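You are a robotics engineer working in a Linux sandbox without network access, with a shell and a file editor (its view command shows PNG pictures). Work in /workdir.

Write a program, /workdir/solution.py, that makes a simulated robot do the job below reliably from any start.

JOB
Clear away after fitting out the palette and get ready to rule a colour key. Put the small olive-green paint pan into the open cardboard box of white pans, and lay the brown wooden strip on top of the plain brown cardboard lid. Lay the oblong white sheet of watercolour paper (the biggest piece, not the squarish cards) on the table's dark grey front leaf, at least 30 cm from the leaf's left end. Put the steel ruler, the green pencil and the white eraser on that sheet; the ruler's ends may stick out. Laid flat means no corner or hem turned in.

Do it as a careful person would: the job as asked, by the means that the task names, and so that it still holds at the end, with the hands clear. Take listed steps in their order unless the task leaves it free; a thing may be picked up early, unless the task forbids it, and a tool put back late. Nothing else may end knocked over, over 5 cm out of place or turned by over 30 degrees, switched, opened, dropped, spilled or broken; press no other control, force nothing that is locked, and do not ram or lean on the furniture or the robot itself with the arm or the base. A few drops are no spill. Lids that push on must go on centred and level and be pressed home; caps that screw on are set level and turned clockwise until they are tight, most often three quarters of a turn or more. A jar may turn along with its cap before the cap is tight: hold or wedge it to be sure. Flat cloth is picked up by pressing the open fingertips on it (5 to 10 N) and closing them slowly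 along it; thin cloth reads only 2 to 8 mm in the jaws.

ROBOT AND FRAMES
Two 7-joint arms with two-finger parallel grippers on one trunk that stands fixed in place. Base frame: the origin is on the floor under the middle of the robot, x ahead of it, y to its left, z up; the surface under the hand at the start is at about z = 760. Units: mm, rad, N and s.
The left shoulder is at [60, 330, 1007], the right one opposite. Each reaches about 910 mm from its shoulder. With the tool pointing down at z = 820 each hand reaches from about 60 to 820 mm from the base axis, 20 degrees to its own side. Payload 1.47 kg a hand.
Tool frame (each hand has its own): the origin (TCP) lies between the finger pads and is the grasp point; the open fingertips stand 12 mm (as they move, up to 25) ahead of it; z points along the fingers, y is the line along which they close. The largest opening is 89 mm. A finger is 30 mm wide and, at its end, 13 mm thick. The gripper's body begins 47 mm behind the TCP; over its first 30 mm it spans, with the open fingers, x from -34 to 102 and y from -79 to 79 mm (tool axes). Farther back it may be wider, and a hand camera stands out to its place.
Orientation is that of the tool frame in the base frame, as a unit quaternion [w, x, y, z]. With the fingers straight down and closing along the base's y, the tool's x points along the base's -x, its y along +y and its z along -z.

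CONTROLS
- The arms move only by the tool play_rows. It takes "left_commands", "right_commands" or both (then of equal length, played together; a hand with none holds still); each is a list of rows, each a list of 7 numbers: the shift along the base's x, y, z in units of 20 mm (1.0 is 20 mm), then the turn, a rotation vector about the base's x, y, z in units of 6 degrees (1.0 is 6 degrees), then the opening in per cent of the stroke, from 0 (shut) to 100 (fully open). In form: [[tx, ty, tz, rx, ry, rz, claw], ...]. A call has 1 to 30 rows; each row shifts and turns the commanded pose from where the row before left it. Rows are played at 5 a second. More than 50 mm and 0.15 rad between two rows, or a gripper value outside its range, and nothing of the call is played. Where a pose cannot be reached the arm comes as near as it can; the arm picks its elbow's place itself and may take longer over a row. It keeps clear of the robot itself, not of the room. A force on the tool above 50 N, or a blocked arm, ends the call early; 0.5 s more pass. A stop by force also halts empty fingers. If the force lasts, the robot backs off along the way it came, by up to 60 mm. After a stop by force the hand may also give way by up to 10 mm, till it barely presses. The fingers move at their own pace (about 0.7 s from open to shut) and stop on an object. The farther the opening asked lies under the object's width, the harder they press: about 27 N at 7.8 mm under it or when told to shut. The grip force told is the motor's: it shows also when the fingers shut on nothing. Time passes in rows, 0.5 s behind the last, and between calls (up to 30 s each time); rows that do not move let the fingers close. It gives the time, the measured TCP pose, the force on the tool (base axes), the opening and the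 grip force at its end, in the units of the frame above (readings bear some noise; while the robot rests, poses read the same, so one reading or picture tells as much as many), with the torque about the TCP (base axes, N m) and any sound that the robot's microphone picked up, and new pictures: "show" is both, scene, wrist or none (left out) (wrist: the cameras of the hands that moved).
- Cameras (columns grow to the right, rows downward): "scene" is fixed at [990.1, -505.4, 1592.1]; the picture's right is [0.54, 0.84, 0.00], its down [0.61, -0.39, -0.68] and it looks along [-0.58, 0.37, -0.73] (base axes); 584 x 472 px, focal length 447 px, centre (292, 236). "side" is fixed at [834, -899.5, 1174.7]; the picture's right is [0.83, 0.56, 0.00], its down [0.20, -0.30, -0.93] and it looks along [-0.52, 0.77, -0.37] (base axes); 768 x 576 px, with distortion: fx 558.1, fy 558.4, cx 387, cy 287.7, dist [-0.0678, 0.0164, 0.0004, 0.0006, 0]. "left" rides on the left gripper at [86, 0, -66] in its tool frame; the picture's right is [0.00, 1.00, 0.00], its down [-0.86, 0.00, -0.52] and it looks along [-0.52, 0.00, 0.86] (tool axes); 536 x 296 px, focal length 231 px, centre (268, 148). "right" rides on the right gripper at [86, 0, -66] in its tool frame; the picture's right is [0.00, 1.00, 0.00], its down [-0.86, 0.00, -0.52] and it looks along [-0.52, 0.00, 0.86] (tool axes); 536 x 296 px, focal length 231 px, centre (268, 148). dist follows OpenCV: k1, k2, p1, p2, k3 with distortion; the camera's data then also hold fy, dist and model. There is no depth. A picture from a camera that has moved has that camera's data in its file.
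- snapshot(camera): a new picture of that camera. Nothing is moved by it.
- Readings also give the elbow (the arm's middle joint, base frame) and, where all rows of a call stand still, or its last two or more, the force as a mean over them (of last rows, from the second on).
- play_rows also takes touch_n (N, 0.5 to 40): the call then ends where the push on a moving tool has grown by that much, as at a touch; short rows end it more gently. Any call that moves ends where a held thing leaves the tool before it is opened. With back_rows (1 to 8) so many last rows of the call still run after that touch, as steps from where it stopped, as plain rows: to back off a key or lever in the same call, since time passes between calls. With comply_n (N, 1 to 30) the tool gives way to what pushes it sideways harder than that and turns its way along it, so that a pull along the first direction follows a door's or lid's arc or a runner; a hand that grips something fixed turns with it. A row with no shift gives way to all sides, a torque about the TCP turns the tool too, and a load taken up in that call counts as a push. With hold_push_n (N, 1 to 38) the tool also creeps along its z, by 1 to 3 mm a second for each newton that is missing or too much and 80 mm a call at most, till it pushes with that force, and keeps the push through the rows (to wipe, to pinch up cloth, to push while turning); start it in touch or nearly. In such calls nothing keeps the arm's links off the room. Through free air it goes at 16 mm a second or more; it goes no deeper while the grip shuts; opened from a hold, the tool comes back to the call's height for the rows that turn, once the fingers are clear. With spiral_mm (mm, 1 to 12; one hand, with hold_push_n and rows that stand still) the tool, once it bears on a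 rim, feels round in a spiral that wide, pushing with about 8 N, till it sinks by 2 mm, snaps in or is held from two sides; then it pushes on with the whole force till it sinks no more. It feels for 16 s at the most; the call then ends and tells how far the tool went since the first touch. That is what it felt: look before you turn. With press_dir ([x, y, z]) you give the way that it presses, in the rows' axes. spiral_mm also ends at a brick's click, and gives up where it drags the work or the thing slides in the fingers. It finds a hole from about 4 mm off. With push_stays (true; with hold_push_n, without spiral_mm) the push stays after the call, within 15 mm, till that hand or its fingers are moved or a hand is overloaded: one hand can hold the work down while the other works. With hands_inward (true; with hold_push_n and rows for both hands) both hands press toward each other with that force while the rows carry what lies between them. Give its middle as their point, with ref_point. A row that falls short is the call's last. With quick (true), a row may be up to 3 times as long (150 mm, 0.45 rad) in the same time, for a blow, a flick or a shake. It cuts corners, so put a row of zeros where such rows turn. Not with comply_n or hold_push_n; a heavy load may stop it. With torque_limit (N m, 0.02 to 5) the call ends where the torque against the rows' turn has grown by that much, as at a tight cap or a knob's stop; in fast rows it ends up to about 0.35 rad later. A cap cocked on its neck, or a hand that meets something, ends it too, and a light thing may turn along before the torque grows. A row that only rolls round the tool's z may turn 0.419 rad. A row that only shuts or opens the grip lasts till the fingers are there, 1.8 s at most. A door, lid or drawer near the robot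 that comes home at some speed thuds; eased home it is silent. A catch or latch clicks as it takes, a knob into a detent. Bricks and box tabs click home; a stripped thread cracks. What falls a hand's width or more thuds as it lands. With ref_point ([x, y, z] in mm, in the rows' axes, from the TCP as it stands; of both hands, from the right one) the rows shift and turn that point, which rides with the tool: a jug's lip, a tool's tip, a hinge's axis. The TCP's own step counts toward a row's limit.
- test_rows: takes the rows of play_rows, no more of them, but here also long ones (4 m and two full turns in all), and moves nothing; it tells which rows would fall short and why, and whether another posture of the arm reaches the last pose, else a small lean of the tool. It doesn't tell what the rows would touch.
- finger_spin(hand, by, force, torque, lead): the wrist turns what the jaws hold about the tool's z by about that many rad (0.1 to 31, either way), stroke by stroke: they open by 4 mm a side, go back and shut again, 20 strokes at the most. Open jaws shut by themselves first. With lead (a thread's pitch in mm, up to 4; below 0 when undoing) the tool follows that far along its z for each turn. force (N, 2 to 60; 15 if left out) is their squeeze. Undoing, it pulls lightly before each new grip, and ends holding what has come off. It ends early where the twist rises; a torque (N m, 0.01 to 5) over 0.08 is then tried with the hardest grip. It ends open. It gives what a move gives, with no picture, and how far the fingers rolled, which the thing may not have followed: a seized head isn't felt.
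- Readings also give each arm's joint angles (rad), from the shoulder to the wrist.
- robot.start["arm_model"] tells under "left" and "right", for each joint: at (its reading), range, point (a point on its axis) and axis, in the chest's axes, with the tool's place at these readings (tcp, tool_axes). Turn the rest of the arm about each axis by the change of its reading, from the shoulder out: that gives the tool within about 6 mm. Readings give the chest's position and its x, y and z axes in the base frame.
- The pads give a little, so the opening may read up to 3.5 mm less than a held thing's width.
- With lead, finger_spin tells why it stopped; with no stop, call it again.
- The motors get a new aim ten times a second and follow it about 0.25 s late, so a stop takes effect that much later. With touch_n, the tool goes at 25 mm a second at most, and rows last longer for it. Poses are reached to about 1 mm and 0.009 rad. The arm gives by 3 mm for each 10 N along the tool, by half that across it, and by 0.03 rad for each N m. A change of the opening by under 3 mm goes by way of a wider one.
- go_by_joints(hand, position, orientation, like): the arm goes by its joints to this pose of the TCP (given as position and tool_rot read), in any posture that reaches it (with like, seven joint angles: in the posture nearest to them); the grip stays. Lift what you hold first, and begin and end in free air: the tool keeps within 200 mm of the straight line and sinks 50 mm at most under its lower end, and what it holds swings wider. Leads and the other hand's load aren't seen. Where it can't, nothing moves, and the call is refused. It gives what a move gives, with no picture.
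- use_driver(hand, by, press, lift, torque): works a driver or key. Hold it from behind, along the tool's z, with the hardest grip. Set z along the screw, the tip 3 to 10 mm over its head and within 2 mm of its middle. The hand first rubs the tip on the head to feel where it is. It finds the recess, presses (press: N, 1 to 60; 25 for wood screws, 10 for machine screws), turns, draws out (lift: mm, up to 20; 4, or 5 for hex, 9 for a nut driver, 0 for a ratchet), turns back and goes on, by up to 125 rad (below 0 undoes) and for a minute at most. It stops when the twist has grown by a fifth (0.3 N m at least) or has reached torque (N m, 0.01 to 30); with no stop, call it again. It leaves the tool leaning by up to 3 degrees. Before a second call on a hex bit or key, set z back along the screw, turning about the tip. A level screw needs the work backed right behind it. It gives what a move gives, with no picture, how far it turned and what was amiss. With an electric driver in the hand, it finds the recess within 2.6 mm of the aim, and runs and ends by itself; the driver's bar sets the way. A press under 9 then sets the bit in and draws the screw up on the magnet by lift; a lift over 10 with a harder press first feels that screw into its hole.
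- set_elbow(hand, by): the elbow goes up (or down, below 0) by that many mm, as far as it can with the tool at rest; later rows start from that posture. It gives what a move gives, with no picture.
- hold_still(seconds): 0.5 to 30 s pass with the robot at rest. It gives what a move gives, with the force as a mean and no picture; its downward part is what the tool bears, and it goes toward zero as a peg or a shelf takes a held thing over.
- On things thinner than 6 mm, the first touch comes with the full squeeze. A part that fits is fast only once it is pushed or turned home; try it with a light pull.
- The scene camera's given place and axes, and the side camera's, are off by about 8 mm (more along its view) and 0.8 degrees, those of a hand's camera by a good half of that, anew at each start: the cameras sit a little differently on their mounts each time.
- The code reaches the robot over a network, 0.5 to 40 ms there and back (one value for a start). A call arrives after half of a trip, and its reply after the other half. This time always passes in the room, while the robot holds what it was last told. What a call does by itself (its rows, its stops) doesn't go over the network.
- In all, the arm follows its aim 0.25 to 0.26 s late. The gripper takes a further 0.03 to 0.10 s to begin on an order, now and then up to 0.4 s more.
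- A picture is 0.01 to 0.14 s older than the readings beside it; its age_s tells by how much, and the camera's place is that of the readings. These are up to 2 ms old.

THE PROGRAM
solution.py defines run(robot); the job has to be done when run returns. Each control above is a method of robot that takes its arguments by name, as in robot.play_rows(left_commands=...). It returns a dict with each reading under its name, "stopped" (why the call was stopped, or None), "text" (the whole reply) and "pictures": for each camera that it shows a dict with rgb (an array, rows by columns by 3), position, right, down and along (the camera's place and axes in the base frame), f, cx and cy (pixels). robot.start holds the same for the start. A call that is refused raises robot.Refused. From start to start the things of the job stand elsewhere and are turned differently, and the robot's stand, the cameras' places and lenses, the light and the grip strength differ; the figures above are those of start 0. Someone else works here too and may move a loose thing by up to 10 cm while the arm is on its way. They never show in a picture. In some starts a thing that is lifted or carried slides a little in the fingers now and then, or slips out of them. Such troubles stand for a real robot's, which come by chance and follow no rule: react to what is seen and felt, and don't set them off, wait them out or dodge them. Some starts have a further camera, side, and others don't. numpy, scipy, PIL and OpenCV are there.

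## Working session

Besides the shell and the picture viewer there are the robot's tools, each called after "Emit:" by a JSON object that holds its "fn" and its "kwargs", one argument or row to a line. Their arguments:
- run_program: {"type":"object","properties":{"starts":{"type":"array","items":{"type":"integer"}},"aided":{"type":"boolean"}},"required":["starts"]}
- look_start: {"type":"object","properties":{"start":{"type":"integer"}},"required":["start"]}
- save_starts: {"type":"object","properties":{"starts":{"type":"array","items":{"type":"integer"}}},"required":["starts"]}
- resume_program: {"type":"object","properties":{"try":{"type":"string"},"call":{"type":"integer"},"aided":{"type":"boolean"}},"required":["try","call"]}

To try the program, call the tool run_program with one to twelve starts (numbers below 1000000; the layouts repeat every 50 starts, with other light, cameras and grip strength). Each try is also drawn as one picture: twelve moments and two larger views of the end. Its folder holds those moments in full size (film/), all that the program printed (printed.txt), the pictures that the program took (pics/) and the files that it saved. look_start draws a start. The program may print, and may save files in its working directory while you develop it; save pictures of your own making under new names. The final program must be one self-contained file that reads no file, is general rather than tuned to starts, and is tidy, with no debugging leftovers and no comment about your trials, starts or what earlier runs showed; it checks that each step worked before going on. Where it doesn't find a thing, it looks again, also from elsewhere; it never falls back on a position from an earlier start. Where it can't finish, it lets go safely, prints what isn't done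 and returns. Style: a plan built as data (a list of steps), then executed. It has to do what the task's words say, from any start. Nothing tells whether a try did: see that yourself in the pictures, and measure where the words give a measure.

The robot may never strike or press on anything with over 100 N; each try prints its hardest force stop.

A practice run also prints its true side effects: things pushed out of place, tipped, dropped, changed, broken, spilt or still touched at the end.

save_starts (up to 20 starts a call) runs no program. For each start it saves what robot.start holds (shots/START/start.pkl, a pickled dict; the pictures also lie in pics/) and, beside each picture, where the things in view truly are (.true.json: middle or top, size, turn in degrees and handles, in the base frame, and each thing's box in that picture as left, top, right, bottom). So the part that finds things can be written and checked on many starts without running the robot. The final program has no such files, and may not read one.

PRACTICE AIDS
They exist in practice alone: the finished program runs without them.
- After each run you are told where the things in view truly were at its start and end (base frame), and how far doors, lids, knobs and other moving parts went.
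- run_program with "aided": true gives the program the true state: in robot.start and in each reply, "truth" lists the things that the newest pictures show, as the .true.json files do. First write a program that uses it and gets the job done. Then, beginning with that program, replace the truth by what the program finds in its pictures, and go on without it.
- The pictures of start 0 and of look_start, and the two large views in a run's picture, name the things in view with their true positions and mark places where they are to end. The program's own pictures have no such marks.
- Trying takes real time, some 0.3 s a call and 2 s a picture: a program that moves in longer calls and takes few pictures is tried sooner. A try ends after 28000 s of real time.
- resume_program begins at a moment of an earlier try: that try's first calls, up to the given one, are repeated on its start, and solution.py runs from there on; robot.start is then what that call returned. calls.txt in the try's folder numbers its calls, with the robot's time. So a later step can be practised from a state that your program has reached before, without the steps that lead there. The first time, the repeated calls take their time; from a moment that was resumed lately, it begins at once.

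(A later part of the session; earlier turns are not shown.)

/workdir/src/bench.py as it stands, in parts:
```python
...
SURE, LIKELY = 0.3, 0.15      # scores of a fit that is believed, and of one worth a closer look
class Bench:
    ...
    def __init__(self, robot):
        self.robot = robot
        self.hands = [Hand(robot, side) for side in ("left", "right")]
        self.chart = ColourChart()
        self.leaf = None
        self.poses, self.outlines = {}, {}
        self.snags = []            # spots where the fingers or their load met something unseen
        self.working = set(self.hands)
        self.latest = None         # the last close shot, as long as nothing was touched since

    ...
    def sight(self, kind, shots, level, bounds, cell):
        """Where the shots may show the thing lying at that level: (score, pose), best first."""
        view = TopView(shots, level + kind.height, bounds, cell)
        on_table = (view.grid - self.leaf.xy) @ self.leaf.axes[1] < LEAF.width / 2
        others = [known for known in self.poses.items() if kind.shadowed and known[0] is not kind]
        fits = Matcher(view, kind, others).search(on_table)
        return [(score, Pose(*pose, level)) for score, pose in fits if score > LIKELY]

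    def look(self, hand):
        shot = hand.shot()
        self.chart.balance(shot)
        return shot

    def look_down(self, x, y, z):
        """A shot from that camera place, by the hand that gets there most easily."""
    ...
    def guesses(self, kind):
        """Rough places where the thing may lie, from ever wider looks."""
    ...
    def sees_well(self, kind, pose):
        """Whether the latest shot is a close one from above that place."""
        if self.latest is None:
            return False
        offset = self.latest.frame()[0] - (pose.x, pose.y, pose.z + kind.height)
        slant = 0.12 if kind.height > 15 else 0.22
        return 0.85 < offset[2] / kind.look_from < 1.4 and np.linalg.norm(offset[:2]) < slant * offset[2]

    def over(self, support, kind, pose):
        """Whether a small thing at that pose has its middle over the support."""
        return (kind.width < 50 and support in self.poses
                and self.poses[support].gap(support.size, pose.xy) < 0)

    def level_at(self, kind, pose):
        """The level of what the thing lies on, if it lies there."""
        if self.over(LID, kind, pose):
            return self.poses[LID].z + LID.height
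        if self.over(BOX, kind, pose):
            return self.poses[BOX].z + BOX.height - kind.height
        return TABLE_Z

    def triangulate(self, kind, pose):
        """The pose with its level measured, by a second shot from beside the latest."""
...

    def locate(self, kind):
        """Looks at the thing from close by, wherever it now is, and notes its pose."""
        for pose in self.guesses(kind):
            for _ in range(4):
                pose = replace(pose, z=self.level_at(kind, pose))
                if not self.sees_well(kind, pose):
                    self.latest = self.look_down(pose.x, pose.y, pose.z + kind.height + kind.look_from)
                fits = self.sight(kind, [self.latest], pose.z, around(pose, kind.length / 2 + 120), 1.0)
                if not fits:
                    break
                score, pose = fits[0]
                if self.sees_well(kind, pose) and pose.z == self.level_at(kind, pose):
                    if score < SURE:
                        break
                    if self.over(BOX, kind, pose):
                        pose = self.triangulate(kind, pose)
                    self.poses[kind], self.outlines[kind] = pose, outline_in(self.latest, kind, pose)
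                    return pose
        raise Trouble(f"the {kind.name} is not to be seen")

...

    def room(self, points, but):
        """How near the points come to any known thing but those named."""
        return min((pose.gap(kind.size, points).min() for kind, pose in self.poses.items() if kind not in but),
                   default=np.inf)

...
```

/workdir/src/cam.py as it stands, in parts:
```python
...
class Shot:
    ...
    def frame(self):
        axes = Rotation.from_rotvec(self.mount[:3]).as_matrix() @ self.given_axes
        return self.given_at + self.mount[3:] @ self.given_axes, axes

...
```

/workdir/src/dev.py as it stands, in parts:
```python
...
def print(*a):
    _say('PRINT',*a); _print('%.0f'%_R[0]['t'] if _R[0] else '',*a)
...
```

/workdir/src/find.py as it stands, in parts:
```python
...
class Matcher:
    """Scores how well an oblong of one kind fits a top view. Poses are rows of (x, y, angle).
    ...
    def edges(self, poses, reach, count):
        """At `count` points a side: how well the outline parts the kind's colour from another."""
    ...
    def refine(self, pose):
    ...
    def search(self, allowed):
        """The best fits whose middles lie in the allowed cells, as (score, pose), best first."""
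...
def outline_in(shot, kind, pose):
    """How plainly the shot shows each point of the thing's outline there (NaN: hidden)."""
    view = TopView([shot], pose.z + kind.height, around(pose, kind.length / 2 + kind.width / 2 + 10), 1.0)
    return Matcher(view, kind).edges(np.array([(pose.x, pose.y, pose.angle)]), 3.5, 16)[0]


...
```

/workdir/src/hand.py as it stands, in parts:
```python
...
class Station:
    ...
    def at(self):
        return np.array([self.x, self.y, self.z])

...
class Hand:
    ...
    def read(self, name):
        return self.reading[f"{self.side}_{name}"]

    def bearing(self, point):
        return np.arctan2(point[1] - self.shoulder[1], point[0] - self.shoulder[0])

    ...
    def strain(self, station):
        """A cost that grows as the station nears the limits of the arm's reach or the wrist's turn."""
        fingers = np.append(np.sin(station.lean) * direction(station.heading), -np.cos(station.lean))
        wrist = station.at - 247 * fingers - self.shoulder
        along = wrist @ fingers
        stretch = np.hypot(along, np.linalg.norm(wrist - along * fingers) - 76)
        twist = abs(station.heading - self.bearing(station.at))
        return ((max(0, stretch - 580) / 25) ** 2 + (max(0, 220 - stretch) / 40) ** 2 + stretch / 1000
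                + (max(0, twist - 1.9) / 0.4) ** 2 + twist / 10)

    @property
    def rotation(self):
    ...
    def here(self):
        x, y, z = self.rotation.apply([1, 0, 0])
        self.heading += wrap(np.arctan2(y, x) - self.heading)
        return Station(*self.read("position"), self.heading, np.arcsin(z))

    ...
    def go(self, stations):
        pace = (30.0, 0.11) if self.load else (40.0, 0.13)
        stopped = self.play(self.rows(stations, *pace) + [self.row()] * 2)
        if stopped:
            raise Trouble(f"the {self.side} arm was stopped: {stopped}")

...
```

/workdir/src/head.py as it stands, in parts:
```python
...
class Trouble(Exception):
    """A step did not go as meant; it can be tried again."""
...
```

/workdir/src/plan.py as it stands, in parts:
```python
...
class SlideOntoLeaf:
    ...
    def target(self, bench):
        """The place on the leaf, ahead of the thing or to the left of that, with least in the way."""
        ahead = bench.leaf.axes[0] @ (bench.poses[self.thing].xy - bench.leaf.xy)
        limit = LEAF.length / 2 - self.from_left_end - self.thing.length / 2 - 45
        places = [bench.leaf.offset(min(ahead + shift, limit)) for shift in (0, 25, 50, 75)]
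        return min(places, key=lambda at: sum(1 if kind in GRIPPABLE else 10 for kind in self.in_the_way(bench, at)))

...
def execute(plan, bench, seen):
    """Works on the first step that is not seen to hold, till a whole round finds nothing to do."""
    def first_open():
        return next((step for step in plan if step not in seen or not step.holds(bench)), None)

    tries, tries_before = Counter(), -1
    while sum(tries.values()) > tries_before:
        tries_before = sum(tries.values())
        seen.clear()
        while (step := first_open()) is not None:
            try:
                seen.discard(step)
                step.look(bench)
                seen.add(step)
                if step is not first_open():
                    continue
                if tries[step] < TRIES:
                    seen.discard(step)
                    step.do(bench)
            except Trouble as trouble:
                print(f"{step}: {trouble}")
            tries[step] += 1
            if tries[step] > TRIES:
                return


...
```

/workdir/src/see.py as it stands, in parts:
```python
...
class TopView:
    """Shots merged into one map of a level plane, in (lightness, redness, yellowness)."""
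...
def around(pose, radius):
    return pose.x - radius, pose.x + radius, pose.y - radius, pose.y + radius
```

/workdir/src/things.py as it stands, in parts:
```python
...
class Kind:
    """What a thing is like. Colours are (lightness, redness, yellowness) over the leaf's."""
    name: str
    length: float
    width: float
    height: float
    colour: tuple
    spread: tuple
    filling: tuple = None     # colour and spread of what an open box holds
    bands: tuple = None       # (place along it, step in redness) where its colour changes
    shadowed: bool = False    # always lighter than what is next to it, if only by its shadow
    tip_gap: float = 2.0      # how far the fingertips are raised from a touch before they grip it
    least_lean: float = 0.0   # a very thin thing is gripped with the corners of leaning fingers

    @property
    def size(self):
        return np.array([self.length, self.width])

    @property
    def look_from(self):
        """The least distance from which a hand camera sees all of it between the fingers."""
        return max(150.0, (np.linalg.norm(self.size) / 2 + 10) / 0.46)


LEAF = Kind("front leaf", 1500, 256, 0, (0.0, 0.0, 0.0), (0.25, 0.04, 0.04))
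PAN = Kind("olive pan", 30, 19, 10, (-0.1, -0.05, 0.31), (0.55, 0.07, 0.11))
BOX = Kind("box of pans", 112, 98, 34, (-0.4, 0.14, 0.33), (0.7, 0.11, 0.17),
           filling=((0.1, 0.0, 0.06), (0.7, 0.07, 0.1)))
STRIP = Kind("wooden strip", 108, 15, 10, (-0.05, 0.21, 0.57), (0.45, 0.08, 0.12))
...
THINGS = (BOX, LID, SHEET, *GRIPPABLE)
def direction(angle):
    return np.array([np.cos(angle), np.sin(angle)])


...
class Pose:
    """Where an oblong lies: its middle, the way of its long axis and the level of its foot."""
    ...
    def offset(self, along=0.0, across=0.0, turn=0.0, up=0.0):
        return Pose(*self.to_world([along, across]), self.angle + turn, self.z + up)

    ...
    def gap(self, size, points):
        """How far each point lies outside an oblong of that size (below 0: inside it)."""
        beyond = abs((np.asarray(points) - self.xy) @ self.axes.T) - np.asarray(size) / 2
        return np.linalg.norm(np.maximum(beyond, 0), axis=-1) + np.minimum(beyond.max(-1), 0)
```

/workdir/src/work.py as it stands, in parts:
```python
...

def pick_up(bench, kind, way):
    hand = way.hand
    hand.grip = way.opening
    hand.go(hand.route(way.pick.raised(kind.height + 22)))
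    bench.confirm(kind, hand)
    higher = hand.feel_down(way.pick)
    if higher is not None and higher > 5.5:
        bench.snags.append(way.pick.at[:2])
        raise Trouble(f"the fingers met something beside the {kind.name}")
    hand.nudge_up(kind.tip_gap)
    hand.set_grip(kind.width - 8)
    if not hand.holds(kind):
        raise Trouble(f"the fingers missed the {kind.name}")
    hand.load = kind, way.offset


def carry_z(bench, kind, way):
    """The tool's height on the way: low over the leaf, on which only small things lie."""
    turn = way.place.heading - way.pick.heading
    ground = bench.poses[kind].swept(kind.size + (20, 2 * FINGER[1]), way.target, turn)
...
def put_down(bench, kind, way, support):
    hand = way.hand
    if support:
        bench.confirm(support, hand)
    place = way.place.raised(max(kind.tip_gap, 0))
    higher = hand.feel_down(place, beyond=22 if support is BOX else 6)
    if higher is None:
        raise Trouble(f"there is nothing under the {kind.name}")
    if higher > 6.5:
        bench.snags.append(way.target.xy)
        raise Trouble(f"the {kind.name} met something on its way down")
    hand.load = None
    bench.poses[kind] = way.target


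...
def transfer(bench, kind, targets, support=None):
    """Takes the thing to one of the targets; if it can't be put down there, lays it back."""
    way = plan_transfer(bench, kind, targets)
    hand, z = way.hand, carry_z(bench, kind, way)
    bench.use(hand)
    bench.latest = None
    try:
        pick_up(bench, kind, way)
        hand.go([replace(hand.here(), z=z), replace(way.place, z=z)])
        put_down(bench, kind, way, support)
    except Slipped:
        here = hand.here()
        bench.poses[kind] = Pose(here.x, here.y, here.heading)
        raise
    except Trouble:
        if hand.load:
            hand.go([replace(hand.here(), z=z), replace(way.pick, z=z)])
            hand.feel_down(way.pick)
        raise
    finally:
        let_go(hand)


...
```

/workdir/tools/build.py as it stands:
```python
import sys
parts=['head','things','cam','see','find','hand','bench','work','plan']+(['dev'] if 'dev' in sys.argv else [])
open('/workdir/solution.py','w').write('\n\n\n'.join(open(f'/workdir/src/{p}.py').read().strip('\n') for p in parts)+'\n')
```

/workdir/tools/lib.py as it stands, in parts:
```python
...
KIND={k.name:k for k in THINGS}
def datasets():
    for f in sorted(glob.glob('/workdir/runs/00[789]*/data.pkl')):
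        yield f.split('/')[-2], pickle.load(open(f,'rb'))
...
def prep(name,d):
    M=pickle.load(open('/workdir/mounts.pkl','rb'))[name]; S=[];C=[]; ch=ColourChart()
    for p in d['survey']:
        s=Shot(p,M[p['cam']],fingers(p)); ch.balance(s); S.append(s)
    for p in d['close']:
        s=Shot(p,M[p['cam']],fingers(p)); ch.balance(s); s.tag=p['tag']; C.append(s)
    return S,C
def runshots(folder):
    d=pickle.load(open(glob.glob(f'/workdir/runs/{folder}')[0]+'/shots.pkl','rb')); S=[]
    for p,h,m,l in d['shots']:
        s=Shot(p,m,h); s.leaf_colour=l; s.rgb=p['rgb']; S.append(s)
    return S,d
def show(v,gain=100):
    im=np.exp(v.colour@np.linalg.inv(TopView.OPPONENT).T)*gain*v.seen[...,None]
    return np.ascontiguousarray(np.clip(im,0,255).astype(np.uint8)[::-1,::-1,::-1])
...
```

View /workdir/pics/m.png

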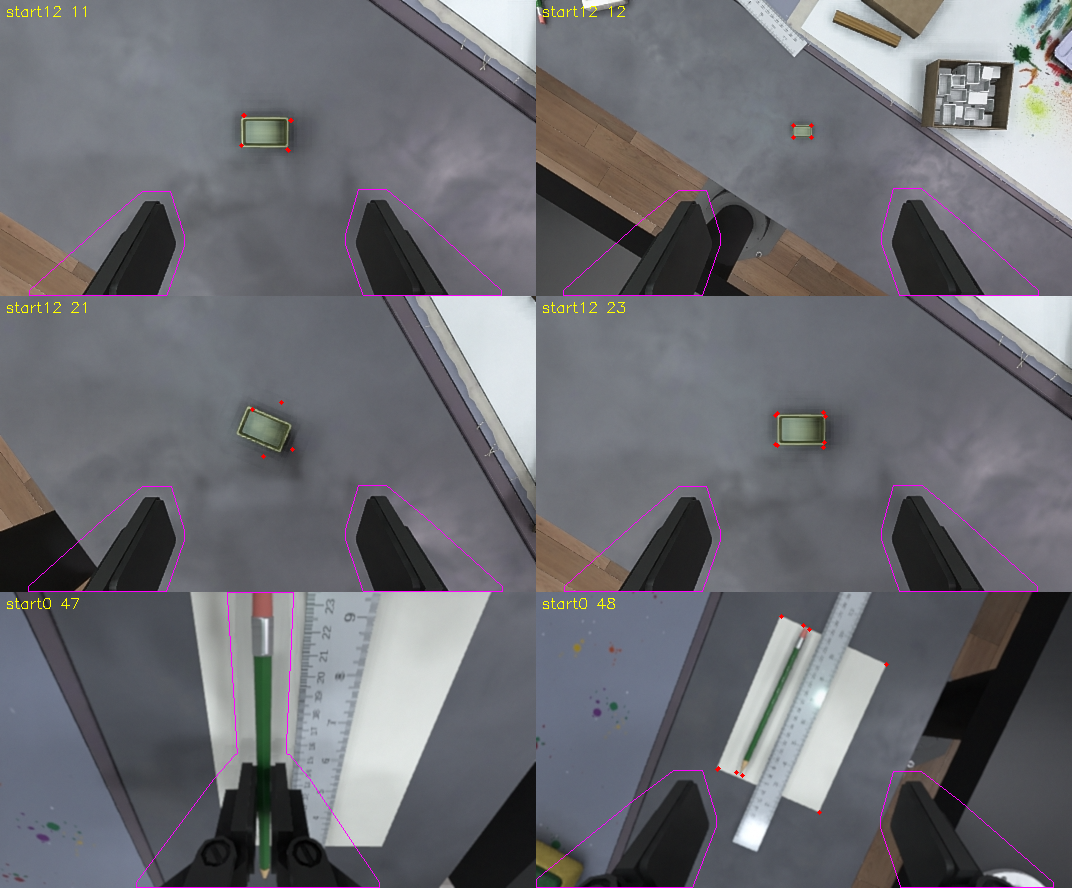

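```bash
cd /workdir/tools && cat > t_pan.py <<'E'
from lib import *
tiles=[]
def add(s,p,tag):
    v=TopView([s],p.z+10,around(p,26),0.5)
    g=p.gap(PAN.size,v.grid)
    f=lambda m:np.median(v.colour[m],0)
    sc=Matcher(TopView([s],p.z+10,around(p,40),1.0),PAN).refine(np.array([p.x,p.y,p.angle]))[0]
    print('%-22s'%tag,'rim',f((g<0)&(g>-1.5)),'wall',f((g<-1.5)&(g>-4)),'in',f(g<-5),'out',f((g>1.5)&(g<4)),'%.2f'%sc)
    im=cv2.resize(show(v),None,fx=1.2,fy=1.2); cv2.putText(im,tag[-9:],(2,10),0,.35,(0,255,255),1); tiles.append(im[:124,:124])
for name,d in datasets():
    S,C=prep(name,d)
    for s in C:
        if 'pan' in str(s.tag):
            r=Matcher(TopView([s],770,around(Pose(*s.frame()[0][:2],0),60),1.0),PAN).search(True)
            if r: add(s,Pose(*r[0][1]),name)
for f in sorted(glob.glob('/workdir/runs/01[3-9]*')):
    S,d=runshots(f.split('/')[-1]); done=set()
    for name,sh,level,b,c,fits in d['sights']:
        if name=='olive pan' and len(sh)==1 and c==1.0 and fits and level not in done:
            done.add(level); add(S[sh[0]],Pose(*fits[0][1:],level),f.split('/')[-1])
while len(tiles)%10: tiles.append(tiles[0]*0)
cv2.imwrite('/workdir/pics/m.png',np.vstack([np.hstack(tiles[i:i+10]) for i in range(0,len(tiles),10)]))
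E
python3 t_pan.py
```

```text
007_start0             rim [-0.34 -0.    0.33] wall [-0.3  -0.02  0.35] in [-0.04 -0.02  0.33] out [-0.23  0.03  0.01] 0.53
007_start27            rim [-0.1  -0.03  0.29] wall [-0.19 -0.05  0.33] in [ 0.07 -0.05  0.31] out [-0.19 -0.01  0.  ] 0.66
008_start1             rim [-0.31 -0.03  0.31] wall [-0.22 -0.03  0.34] in [-0.   -0.04  0.3 ] out [-0.23  0.    0.01] 0.62
009_start11            rim [-0.37 -0.    0.31] wall [-0.35 -0.02  0.35] in [-0.21 -0.01  0.35] out [-0.48  0.03  0.05] 0.42
009_start12            rim [-0.44 -0.05  0.28] wall [-0.22 -0.06  0.3 ] in [-0.01 -0.06  0.3 ] out [-0.2  -0.01 -0.  ] 0.68
009_start18            rim [-0.2  -0.04  0.26] wall [-0.11 -0.06  0.32] in [ 0.07 -0.06  0.3 ] out [-0.13 -0.01 -0.01] 0.61
009_start2             rim [-0.18 -0.05  0.25] wall [-0.41 -0.07  0.31] in [-0.07 -0.06  0.29] out [-0.16 -0.01 -0.  ] 0.52
009_start21            rim [-0.2  -0.02  0.28] wall [-0.27 -0.04  0.35] in [-0.09 -0.05  0.32] out [-0.15 -0.01  0.  ] 0.59
009_start25            rim [-0.57 -0.04  0.31] wall [-0.39 -0.05  0.31] in [-0.22 -0.07  0.3 ] out [-0.27 -0.03 -0.  ] 0.40
009_start26            rim [-0.12  0.    0.3 ] wall [-0.13 -0.01  0.33] in [ 0.04 -0.02  0.31] out [-0.15  0.03  0.01] 0.53
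009_start3             rim [ 0.01 -0.03  0.3 ] wall [-0.3  -0.05  0.37] in [-0.09 -0.05  0.35] out [-0.24 -0.01  0.01] 0.66
009_start4             rim [-0.09 -0.05  0.26] wall [-0.11 -0.06  0.3 ] in [ 0.07 -0.06  0.29] out [-0.06 -0.02  0.  ] 0.64
009_start6             rim [-0.4  -0.02  0.29] wall [-0.39 -0.03  0.36] in [-0.25 -0.03  0.35] out [-0.26  0.02  0.01] 0.51
013_start0             rim [-0.38  0.01  0.27] wall [-0.2   0.01  0.31] in [0.1  0.01 0.31] out [-0.13  0.05  0.02] 0.42
013_start0             rim [ 0.22 -0.01  0.24] wall [-0.06 -0.02  0.32] in [ 0.17 -0.02  0.31] out [0.36 0.02 0.04] 0.67
013_start12            rim [-0.24 -0.03  0.25] wall [-0.1  -0.08  0.23] in [ 0.22 -0.08  0.18] out [-0.22 -0.01 -0.  ] 0.19
013_start2             rim [ 0.08 -0.02  0.27] wall [-0.15 -0.06  0.25] in [ 0.1  -0.06  0.24] out [-0.22  0.    0.  ] 0.48
013_start2             rim [-0.05 -0.01  0.27] wall [-0.32 -0.02  0.34] in [-0.05 -0.02  0.33] out [0.17 0.02 0.05] 0.57
013_start3             rim [ 0.31 -0.    0.29] wall [-0.01 -0.04  0.3 ] in [ 0.26 -0.04  0.27] out [0.02 0.01 0.  ] 0.65
013_start3             rim [0.3  0.01 0.23] wall [-0.06 -0.01  0.31] in [ 0.13 -0.01  0.3 ] out [0.34 0.02 0.04] 0.64
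013_start4             rim [ 0.12 -0.03  0.26] wall [-0.08 -0.07  0.24] in [ 0.18 -0.07  0.22] out [-0.02 -0.02 -0.01] 0.39
013_start4             rim [ 0.2  -0.01  0.23] wall [-0.14 -0.02  0.33] in [ 0.07 -0.03  0.31] out [0.42 0.01 0.04] 0.72
013_start5             rim [-0.1  -0.01  0.27] wall [-0.21 -0.03  0.29] in [ 0.01 -0.03  0.28] out [-0.2   0.01  0.  ] 0.69
013_start5             rim [ 0.11 -0.01  0.24] wall [-0.19 -0.03  0.31] in [ 0.05 -0.03  0.3 ] out [0.37 0.01 0.04] 0.68
```

View /workdir/pics/m.png

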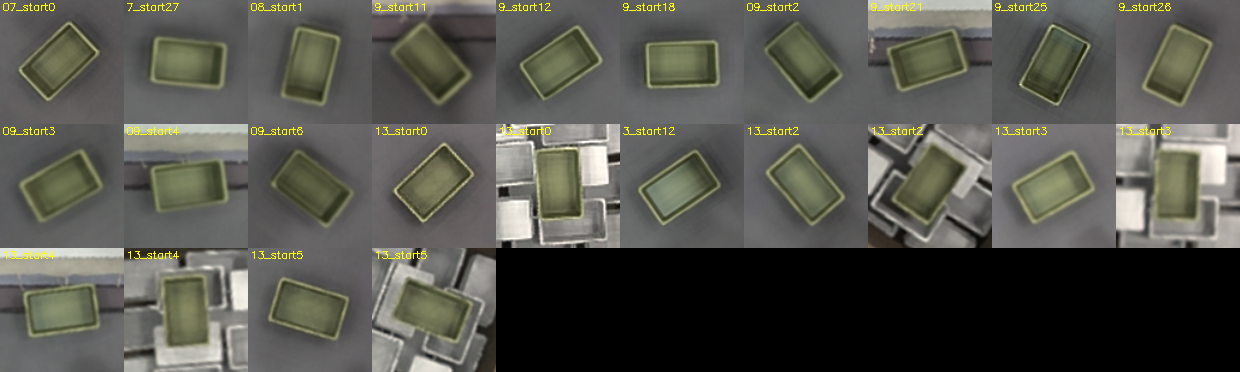

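```bash
cd /workdir/tools && cat > stats.py <<'E'
import sys,glob,re,collections
sc=collections.defaultdict(list); ratio=collections.defaultdict(list)
for pat in sys.argv[1:]:
  for f in sorted(glob.glob(f'/workdir/runs/{pat}/log.txt')):
    run=f.split('/')[-2]; L=open(f).read().split('\n'); base={}
    for i,l in enumerate(L):
        m=re.search(r'outline (.*) #(\d+) n (\d+) ([\d.]+)',l)
        if not m: continue
        k=m[1]
        j=i-1
        if 'triangulated' in L[j]: j-=2
        s=re.search(r'sight (.*) #(\d+) \S+ ([\d.]+)\(',L[j])
        if s and s[1]==k: sc[k].append((float(s[3]),run[:3]+'/'+run[9:],m[2])); base[k]=float(m[4])
        elif k in base: ratio[k].append((round((float(m[4])+.1)/(base[k]+.1),2),int(m[3]),run[:3]+'/'+run[9:],m[2]))
for k,v in sc.items():
    v=sorted(set(v)); print('%-14s n%d med %.2f low'%(k,len(v),v[len(v)//2][0]),*['%.2f %s:%s |'%x for x in v[:5]])
for k,v in ratio.items():
    v=sorted(v); print('confirm %-14s n%d med %.2f low'%(k,len(v),v[len(v)//2][0]),*['%.2f n%d %s:%s |'%x for x in v[:5]])
E
python3 stats.py '013_*'
cat > t_out.py <<'E'
from lib import *
S,d=runshots(sys.argv[1]); s=S[int(sys.argv[2])]; k=KIND[sys.argv[3]]
p=[Pose(*fits[0][1:],level) for name,sh,level,b,c,fits in d['sights'] if name==k.name and sh[-1]<int(sys.argv[2]) and fits][-1]
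v=TopView([s],p.z+k.height,around(p,k.length/2+k.width/2+10),1.0)
print(outline_in(s,k,p).reshape(4,-1)); print(s.leaf_colour, np.median(v.colour[v.seen&(p.gap(k.size,v.grid)<0)],0))
im=show(v); im[(abs(p.gap(k.size,v.grid))<.5)[::-1,::-1]]=(0,0,255)
cv2.imwrite('/workdir/pics/m.png',cv2.resize(im,None,fx=2,fy=2))
E
python3 t_out.py 013_start0 47 sheet
```

```text
box of pans    n33 med 0.50 low 0.42 013/0:17 | 0.44 013/0:10 | 0.45 013/0:59 | 0.45 013/5:48 | 0.46 013/3:63 |
olive pan      n15 med 0.64 low 0.39 013/4:11 | 0.41 013/0:11 | 0.48 013/2:11 | 0.56 013/2:52 | 0.57 013/0:17 |
cardboard lid  n15 med 0.62 low 0.52 013/2:54 | 0.57 013/2:23 | 0.57 013/4:23 | 0.57 013/5:50 | 0.58 013/5:23 |
wooden strip   n15 med 0.75 low 0.66 013/2:54 | 0.71 013/4:20 | 0.74 013/0:23 | 0.74 013/3:65 | 0.74 013/4:23 |
sheet          n56 med 0.62 low 0.52 013/2:55 | 0.52 013/2:58 | 0.54 013/2:46 | 0.54 013/2:50 | 0.54 013/2:56 |
ruler          n25 med 0.70 low 0.54 013/3:48 | 0.57 013/3:30 | 0.59 013/3:25 | 0.59 013/3:35 | 0.63 013/4:37 |
pencil         n29 med 0.70 low 0.53 013/0:26 | 0.59 013/2:26 | 0.59 013/4:39 | 0.62 013/5:26 | 0.65 013/3:77 |
eraser         n28 med 0.84 low 0.46 013/0:66 | 0.46 013/2:51 | 0.50 013/5:47 | 0.53 013/3:62 | 0.54 013/0:58 |
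confirm olive pan      n5 med 0.74 low 0.61 n58 013/4:15 | 0.63 n54 013/2:15 | 0.74 n64 013/5:15 | 0.83 n64 013/0:15 | 0.86 n64 013/3:15 |
confirm box of pans    n5 med 0.80 low 0.73 n46 013/2:16 | 0.78 n39 013/4:16 | 0.80 n46 013/3:16 | 0.81 n45 013/5:16 | 0.87 n47 013/0:16 |
confirm wooden strip   n5 med 1.00 low 0.98 n59 013/2:21 | 0.99 n64 013/5:21 | 1.00 n56 013/0:21 | 1.02 n58 013/3:21 | 1.03 n63 013/4:21 |
confirm cardboard lid  n5 med 1.00 low 0.95 n39 013/4:22 | 0.99 n43 013/0:22 | 1.00 n35 013/3:22 | 1.00 n35 013/5:22 | 1.01 n35 013/2:22 |
confirm ruler          n10 med 1.04 low 0.87 n21 013/4:34 | 0.91 n22 013/5:34 | 0.96 n22 013/2:28 | 0.99 n22 013/2:38 | 1.03 n22 013/3:49 |
confirm pencil         n10 med 0.76 low 0.68 n44 013/0:51 | 0.69 n55 013/2:30 | 0.75 n56 013/2:44 | 0.76 n55 013/0:30 | 0.76 n55 013/0:46 |
confirm eraser         n9 med 0.95 low 0.91 n64 013/4:44 | 0.92 n58 013/2:32 | 0.92 n64 013/2:48 | 0.93 n64 013/3:59 | 0.95 n64 013/4:28 |
confirm sheet          n22 med 1.00 low 0.60 n22 013/0:47 | 0.97 n27 013/4:35 | 0.98 n27 013/0:39 | 0.98 n27 013/5:35 | 0.98 n28 013/2:39 |
[[ nan  nan  nan  nan  nan  nan  nan  nan  nan  nan  nan  nan  nan  nan  nan  nan]
 [ nan  nan  nan  nan  nan  nan  nan  nan  nan  nan  nan  nan  nan  nan  nan  nan]
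 [0.31 0.36 0.37 0.38 0.4  0.41 0.43 0.45 0.46 0.45 0.44 0.51 0.42 0.51  nan  nan]
 [0.45 0.48 0.36 0.43 0.51 0.38 0.27 0.18  nan  nan  nan  nan  nan  nan  nan  nan]]
[4.48 4.52 4.6 ] [0.79 0.02 0.09]
```

View /workdir/pics/m.png

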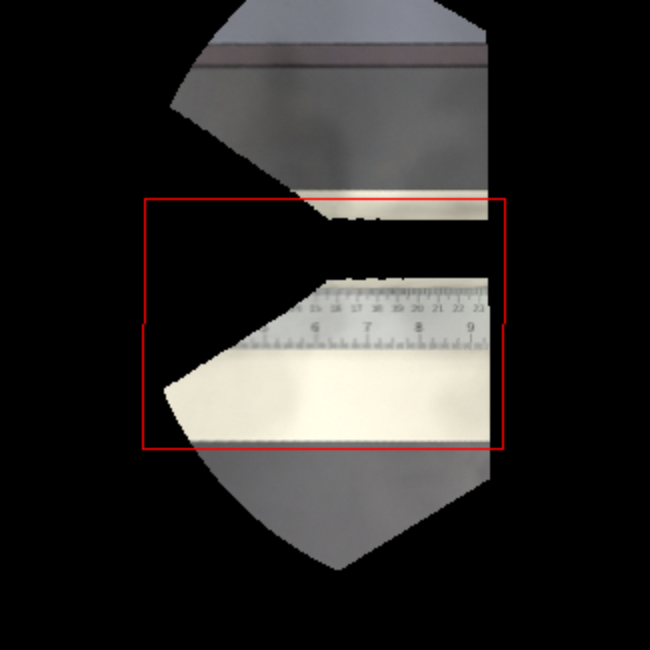

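```bash
cd /workdir && sed -n '125,215p' runs/013_start0/log.txt | cut -c1-150; cd tools; python3 -c "
from lib import *
for r in ('0','2','3','4','5','12'):
    S,d=runshots('013_start'+r); print(r,S[0].mount*[57,57,57,1,1,1],S[1].mount*[57,57,57,1,1,1])
"
```

```text
 214.3   outline ruler #37 n 64 0.71
 214.3 transfer ruler left open 44 off 0 [449.6 -180.7 786.7 h-90 l15] [389.8 199.2 787.2 h-90 l15] (389.8 199.2 89.8° z760) 0.1s
 218.4     play l 12  [453.0 -178.2 811.0 h-90 l15] o44.1/44 ff0 fz0.5 
 218.4   outline ruler #38 n 18 0.77
 221.7     play l 16 {'touch_n': 3.0} [449.4 -180.7 786.7 h-90 l15] o44.1/44 ff0 fz-0.1 stopped in row 14 (left hand): the force on the tool changed b
 221.7   touch -0.0
 222.4     play l 1  [450.2 -181.1 786.6 h-90 l15] o44.0/44 ff0 fz1.4 
 224.2     play l 3  [450.4 -181.6 788.1 h-90 l15] o29.8/22 ff21 fz3.6 
 227.9     play l 16  [387.4 198.7 808.5 h-90 l15] o29.8/22 ff22 fz-0.9 
 227.9   outline sheet #39 n 27 0.82
 230.7     play l 14 {'touch_n': 3.0} [390.3 200.7 789.1 h-91 l15] o29.8/22 ff22 fz1.6 stopped in row 11 (left hand): the force on the tool changed by
 230.7   touch 1.9
 231.4     play l 1  [390.3 201.1 789.6 h-91 l15] o29.8/22 ff22 fz0.0 
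 232.7     play l 3  [390.1 201.1 789.1 h-91 l15] o36.8/37 ff0 fz-0.5 
 234.0     play l 4  [390.4 199.8 837.6 h-90 l15] o36.8/37 ff0 fz0.5 
 235.7 sight sheet #40 0.6s 0.62(390.2 199.2 90.0° z760) 0.61(390.5 199.3 90.8° z760)
 235.7   outline sheet #40 n 64 0.74
 238.0 sight ruler #41 0.6s 0.69(389.3 202.7 89.9° z760) 0.31(389.8 253.3 89.5° z760)
 238.0   outline ruler #41 n 64 0.71
 238.0 sight sheet #41 0.6s 0.59(391.4 199.4 88.7° z760) 0.59(390.6 199.2 90.0° z760)
 238.0   outline sheet #41 n 64 0.72
 241.7 sight pencil #42 0.4s 0.77(389.6 449.4 180.3° z760) 0.77(389.5 449.4 180.3° z760)
 241.7   outline pencil #42 n 64 0.66
 241.7 transfer pencil left open 22 off 0 [389.6 449.4 785.3 h0 l0] [429.4 198.5 785.8 h-91 l0] (429.4 198.5 88.7° z760) 0.1s
 245.1     play l 11  [388.2 448.4 813.2 h0 l0] o21.2/22 ff0 fz0.1 
 245.1   outline pencil #43 n 57 0.48
 248.1     play l 16 {'touch_n': 3.0} [387.9 450.5 785.5 h0 l0] o21.2/22 ff0 fz0.5 stopped in row 12 (left hand): the force on the tool changed by as 
 248.1   touch 0.2
 248.8     play l 1  [387.8 450.0 785.4 h0 l0] o20.7/22 ff0 fz2.3 
 250.1     play l 3  [387.8 450.1 785.2 h-0 l-0] o7.6/0 ff27 fz3.4 
 254.2     play l 18  [430.3 197.7 808.9 h-91 l0] o7.6/0 ff27 fz0.4 
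 254.2   outline sheet #44 n 21 0.78
 257.5     play l 15 {'touch_n': 3.0} [430.0 197.0 786.2 h-91 l0] o7.6/0 ff27 fz0.3 stopped in row 13 (left hand): the force on the tool changed by as
 257.5   touch 0.4
 258.2     play l 1  [430.6 197.7 786.0 h-91 l0] o7.6/0 ff27 fz-0.2 
 259.5     play l 3  [430.7 197.7 786.3 h-91 l0] o14.1/15 ff0 fz0.6 
 260.8     play l 4  [430.1 201.2 836.2 h-91 l0] o14.1/15 ff0 fz-0.3 
 262.7 sight sheet #45 0.5s 0.61(391.4 199.4 89.9° z760) 0.27(383.1 195.9 82.1° z760)
 262.7   outline sheet #45 n 64 0.73
 262.7 sight pencil #45 0.4s 0.66(429.2 195.2 89.0° z760) 0.23(428.9 195.3 88.8° z760)
 262.7   outline pencil #45 n 64 0.62
 262.7 transfer pencil left open 19 off 0 [429.2 195.2 785.4 h-91 l0] [427.4 199.4 785.9 h-90 l0] (427.4 199.4 89.9° z760) 0.1s
 265.9     play l 8  [431.6 193.3 811.7 h-91 l-0] o18.8/19 ff0 fz-0.3 
 265.9   outline pencil #46 n 55 0.45
 269.1     play l 16 {'touch_n': 3.0} [430.9 196.5 786.2 h-91 l-0] o18.8/19 ff0 fz0.5 stopped in row 13 (left hand): the force on the tool changed by 
 269.1   touch 0.8
 269.9     play l 1  [431.1 195.2 786.4 h-91 l-0] o18.8/19 ff1 fz1.6 
 271.4     play l 3  [430.4 195.1 786.0 h-91 l-0] o7.4/0 ff18 fz1.9 
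 272.7     play l 4  [427.5 200.1 810.4 h-90 l0] o7.4/0 ff18 fz-0.6 
 272.7   outline sheet #47 n 22 0.40
 274.1     play l 4  [429.3 194.4 810.0 h-91 l0] o7.4/0 ff18 fz0.2 
 276.8     play l 15 {'touch_n': 3.0} [429.6 196.5 786.3 h-91 l-0] o7.4/0 ff18 fz0.2 stopped in row 11 (left hand): the force on the tool changed by a
 276.8   touch 0.9
 277.5     play l 1  [429.6 196.4 786.3 h-91 l-0] o7.4/0 ff18 fz-0.4 
 278.8     play l 3  [429.7 196.4 786.6 h-91 l-0] o14.4/14 ff0 fz0.8 
 280.1     play l 4  [430.9 195.6 836.4 h-91 l-0] o14.4/14 ff0 fz0.6 
 280.1 PRINT pencil on the sheet: the sheet is no longer where it was seen
 282.1 sight sheet #48 0.6s 0.55(391.7 197.9 89.3° z760) 0.21(376.5 192.1 74.7° z760)
 282.1   outline sheet #48 n 64 0.73
 282.1 sight pencil #48 0.2s 0.70(426.6 195.2 87.8° z760) 0.26(426.6 202.3 267.5° z760)
 282.1   outline pencil #48 n 64 0.63
 282.1 sight sheet #48 0.6s 0.55(391.7 198.3 89.3° z760) 0.47(394.2 197.3 92.4° z760)
 282.1   outline sheet #48 n 64 0.73
 286.2 sight eraser #49 0.4s 0.80(330.6 -30.2 134.8° z760) 0.33(387.2 69.8 91.3° z760)
 286.2   outline eraser #49 n 64 0.81
 289.1 sight sheet #50 0.5s 0.55(391.7 198.1 89.5° z760) 0.52(392.5 198.0 90.8° z760)
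 289.1   outline sheet #50 n 64 0.73
 289.1 sight pencil #50 0.3s 0.71(426.7 195.1 87.8° z760) 0.27(426.9 202.3 268.1° z760)
 289.1   outline pencil #50 n 64 0.62
 289.1 transfer pencil left open 14 off 0 [426.7 195.1 785.5 h-92 l0] [427.7 197.8 786.0 h-90 l0] (427.7 197.8 89.5° z760) 0.0s
 292.3     play l 8  [423.8 192.2 813.0 h-92 l-0] o14.3/14 ff0 fz0.7 
 292.3   outline pencil #51 n 44 0.39
 295.5     play l 17 {'touch_n': 3.0} [427.4 195.3 786.4 h-92 l0] o14.3/14 ff0 fz0.6 stopped in row 13 (left hand): the force on the tool changed by a
 295.5   touch 0.9
 296.2     play l 1  [427.4 195.3 786.4 h-92 l0] o14.3/14 ff0 fz-0.1 
 302.1     play l 3  [427.3 195.3 786.5 h-92 l0] o7.5/0 ff13 fz0.7 
 303.4     play l 4  [427.4 197.0 810.0 h-90 l-0] o7.5/0 ff12 fz-0.7 
 303.4   outline sheet #52 n 22 0.80
 306.5     play l 15 {'touch_n': 3.0} [427.9 198.9 786.6 h-90 l0] o7.5/0 ff13 fz2.0 stopped in row 12 (left hand): the force on the tool changed by as
 306.5   touch 0.6
 307.2     play l 1  [428.1 198.8 786.6 h-90 l0] o7.5/0 ff13 fz0.7 
 308.5     play l 3  [427.2 199.4 786.8 h-90 l0] o14.9/14 ff0 fz0.9 
 309.8     play l 4  [427.3 199.3 834.0 h-90 l-0] o14.9/14 ff0 fz0.5 
 312.0 sight sheet #53 0.7s 0.59(393.2 197.8 89.3° z760) 0.17(394.5 195.1 31.1° z760)
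 312.0   outline sheet #53 n 64 0.73
 312.0 sight pencil #53 0.3s 0.68(428.8 198.8 89.6° z760) 0.25(428.9 198.9 89.3° z760)
 312.0   outline pencil #53 n 64 0.63
 312.0 sight sheet #53 0.7s 0.59(393.2 198.0 89.3° z760) 0.53(394.0 197.8 90.8° z760)
 312.0   outline sheet #53 n 64 0.73
 316.4 sight eraser #54 0.5s 0.80(329.9 -30.3 137.0° z760) 0.35(388.1 69.6 91.8° z760)
 316.4   outline eraser #54 n 64 0.81
0 [ 0.24 -0.02  0.28  1.38  4.02  4.65] [-0.21 -0.14  0.17 -0.02 -2.02 10.8 ]
2 [-0.1   0.14 -0.06  2.24 -1.59 -0.17] [ 0.28  0.45 -0.7   3.18 -1.23  6.43]
3 [ 0.21 -0.06 -0.37 -0.18 -0.06  0.29] [-0.02  0.36 -0.36 -0.98  0.86  4.17]
4 [-0.14  0.23 -0.36 -3.94 -3.7   0.62] [-0.59 -0.11  0.4   1.34 -2.49 -5.91]
5 [-0.18  0.12 -0.29 -2.57 -1.25 -4.68] [-0.24  0.2   0.49  0.11  2.65  4.99]
12 [ -0.05  -0.06   0.25   5.31   6.51 -10.87] [ 0.12 -0.02 -0.32  1.42 -1.01  3.77]
```

```bash
cd /workdir && python3 - <<'E'
import re
def sub(f,a,b):
    s=open(f'src/{f}.py').read(); assert s.count(a)==1,(f,a,s.count(a)); open(f'src/{f}.py','w').write(s.replace(a,b))
sub('things','''PAN = Kind("olive pan", 30, 19, 10, (-0.1, -0.05, 0.31), (0.55, 0.07, 0.11))''',
'''PAN = Kind("olive pan", 30, 19, 10, (-0.1, -0.04, 0.3), (0.55, 0.08, 0.12),
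           filling=((0.05, -0.05, 0.26), (0.6, 0.085, 0.15)))''')
sub('things','colour and spread of what an open box holds','colour and spread of its inside, if it is hollow')
sub('find','''    """How plainly the shot shows each point of the thing's outline there (NaN: hidden)."""
    view = TopView([shot], pose.z + kind.height, around(pose, kind.length / 2 + kind.width / 2 + 10), 1.0)
    return Matcher(view, kind).edges(np.array([(pose.x, pose.y, pose.angle)]), 3.5, 16)[0]
''','''    """How plainly the shot shows each point of the thing's outline about there (NaN: hidden)."""
    view = TopView([shot], pose.z + kind.height, around(pose, kind.length / 2 + kind.width / 2 + 12), 1.0)
    near = np.array([(pose.x + dx, pose.y + dy, pose.angle) for dx in (0, -3, 3) for dy in (0, -3, 3)])
    return max(Matcher(view, kind).edges(near, 3.5, 16), key=np.nansum)
''')
sub('hand','''        twist = abs(station.heading - self.bearing(station.at))
        return ((max(0, stretch - 580) / 25) ** 2 + (max(0, 220 - stretch) / 40) ** 2 + stretch / 1000
                + (max(0, twist - 1.9) / 0.4) ** 2 + twist / 10)
''','''        twist = abs(station.heading - self.bearing(station.at))
        crossing = -np.sign(self.shoulder[1]) * station.y
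        return ((max(0, stretch - 580) / 25) ** 2 + (max(0, 220 - stretch) / 40) ** 2 + stretch / 1000
                + (max(0, twist - 1.9) / 0.4) ** 2 + twist / 10 + (max(0, crossing - 60) / 80) ** 2)
''')
sub('bench','''        self.poses, self.outlines = {}, {}
''','''        self.poses, self.outlines = {}, {}
        self.misses = Counter()    # close looks that did not show a thing; each shifts the next viewpoint
        self.doubted = {}          # where a thing was last thought to have been moved from
''')
sub('bench','''        slant = 0.12 if kind.height > 15 else 0.22
        return 0.85 < offset[2] / kind.look_from < 1.4 and np.linalg.norm(offset[:2]) < slant * offset[2]
''','''        return 0.85 < offset[2] / kind.look_from < 1.4 and np.linalg.norm(offset[:2]) < kind.slant * offset[2]
''')
sub('things','''        return max(150.0, (np.linalg.norm(self.size) / 2 + 10) / 0.46)
''','''        return max(150.0, (np.linalg.norm(self.size) / 2 + 10) / 0.46)

    @property
    def slant(self):
        """How far off the vertical it can be looked at before its sides blur its outline."""
        return 0.12 if self.height > 15 else 0.22
''')
s=open('src/bench.py').read()
a=s.index('    def locate(self'); b=s.index('    def room(self')
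s=s[:a]+'''    def close_look(self, kind, pose):
        """The thing's pose from a close shot, if it lies near that rough place."""
        aside = 0.7 * kind.slant * kind.look_from * direction(2.4 * self.misses[kind]) * (kind in self.misses)
        for _ in range(4):
            pose = replace(pose, z=self.level_at(kind, pose))
            if not self.sees_well(kind, pose):
                self.latest = self.look_down(*(pose.xy + aside), pose.z + kind.height + kind.look_from)
            fits = self.sight(kind, [self.latest], pose.z, around(pose, kind.length / 2 + 120), 1.0)
            if not fits:
                return None
            score, pose = fits[0]
            if self.sees_well(kind, pose) and pose.z == self.level_at(kind, pose):
                return pose if score > SURE else None
        return None

    def locate(self, kind):
        """Looks at the thing from close by, wherever it now is, and notes its pose."""
        for guess in self.guesses(kind):
            pose = self.close_look(kind, guess)
            if pose:
                if self.over(BOX, kind, pose):
                    pose = self.triangulate(kind, pose)
                self.poses[kind], self.outlines[kind] = pose, outline_in(self.latest, kind, pose)
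                return pose
            self.latest = None
            self.misses[kind] += 1
        raise Trouble(f"the {kind.name} is not to be seen")

    def confirm(self, kind, hand):
        """Makes sure, by what the hand sees of its outline, that the thing has not been moved.

        A doubt is not raised again once a close look has shown the thing in the same place.
        """
        pose = self.poses[kind]
        if np.linalg.norm(pose.xy - self.doubted.get(kind, np.inf)) < 5:
            return
        pairs = np.c_[outline_in(self.look(hand), kind, pose), self.outlines[kind]]
        pairs = pairs[~np.isnan(pairs).any(1)]
        if len(pairs) >= 6 and pairs[:, 0].mean() + 0.1 < 0.55 * (pairs[:, 1].mean() + 0.1):
            self.doubted[kind] = pose.xy
            raise Trouble(f"the {kind.name} is no longer where it was seen")

'''+s[b:]
open('src/bench.py','w').write(s)
sub('work','''def pick_up(bench, kind, way):
    hand = way.hand
''','''def pick_up(bench, kind, way):
    """Grips the thing; returns the transfer, corrected for where along it the fingers closed."""
    hand = way.hand
''')
sub('work','''    hand.load = kind, way.offset

''','''    hand.load = kind, way.offset
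    ahead = (hand.here().at - way.pick.at)[:2] @ direction(way.pick.heading)
    x, y = way.place.at[:2] + ahead * direction(way.place.heading)
    return replace(way, place=replace(way.place, x=x, y=y))

''')
sub('work','''        pick_up(bench, kind, way)
''','''        way = pick_up(bench, kind, way)
''')
sub('work','''    if higher > 6.5:
        bench.snags.append(way.target.xy)
''','''    if higher > 6.5:
''')
sub('work','''        if hand.load:
            hand.go([replace''','''        if hand.load:
            bench.snags.append(way.target.xy)
            hand.go([replace''')
sub('plan','''                seen.discard(step)
                step.look(bench)
''','''                seen.discard(step)
                if tries[step] % 4 == 3:
                    for kind in THINGS:
                        bench.locate(kind)
                step.look(bench)
''')
E
python3 tools/build.py dev; cd tools; python3 t_pan.py | awk '{print $1,$NF}' | xargs; cat t_find.py | head -40
```

```text
007_start0 0.52 007_start27 0.63 008_start1 0.58 009_start11 0.37 009_start12 0.64 009_start18 0.66 009_start2 0.50 009_start21 0.56 009_start25 0.39 009_start26 0.53 009_start3 0.61 009_start4 0.63 009_start6 0.45 013_start0 0.50 013_start0 0.70 013_start12 0.44 013_start2 0.64 013_start2 0.53 013_start3 0.75 013_start3 0.69 013_start4 0.62 013_start4 0.70 013_start5 0.71 013_start5 0.66
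from lib import *
K={'pan':PAN,'cardboard box':BOX,'wooden strip':STRIP,'cardboard box lid':LID,'watercolour paper sheet':SHEET,'steel ruler':RULER,'pencil':PENCIL,'eraser':ERASER}
R={}
for name,d in datasets():
    S,C=prep(name,d); L=d['truth']['table front leaf']['top']
    if 'leaf' in sys.argv:
        t=time.time(); p=find_leaf(S); print(name,'leaf err %.1f %.1f %.2f'%(p.x-L[0],p.y-L[1]-150,np.degrees(p.angle)-90),'%.1fs'%(time.time()-t))
    for n,k in K.items():
        if len(sys.argv)>1 and not any(a in k.name for a in sys.argv[1:]): continue
        T=tp(d['truth'][n]); z=760+k.height
        for mode in('survey','close'):
            t=time.time()
            v=TopView(S,z,TABLE_BOUNDS,1.5) if mode=='survey' else TopView([c for c in C if c.tag==n][:1],z,around(T,240),1.0)
            f=Matcher(v,k).search(v.grid[...,0]>L[0]-130)
            ok=lambda p:np.hypot(*(p[:2]-T.xy))<20 and (abs(wrap(p[2]-T.angle,np.pi))<0.3 or (mode=='survey' and k is BOX))
            good=[(s,p) for s,p in f if ok(p)]; bad=[(s,p) for s,p in f if not ok(p)]
            e=[*(T.axes@(good[0][1][:2]-T.xy)),np.degrees(wrap(good[0][1][2]-T.angle,np.pi))] if good else [np.nan]*3
            R.setdefault((n,mode),[]).append([good[0][0] if good else 0,bad[0][0] if bad else 0,*e,time.time()-t])
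            if not good or (bad and bad[0][0]>0.75*good[0][0]): print(name,n,mode,good[:1],bad[:1],T.xy)
for k,v in R.items():
    v=np.array(v); print(k,'true min %.2f med %.2f false max %.2f'%(v[:,0].min(),np.median(v[:,0]),v[:,1].max()),'mean',np.nanmean(v[:,2:5],0),'std',np.nanstd(v[:,2:5],0),'maxerr',np.nanmax(abs(v[:,2:5]),0),'t %.1f'%v[:,5].mean())
```

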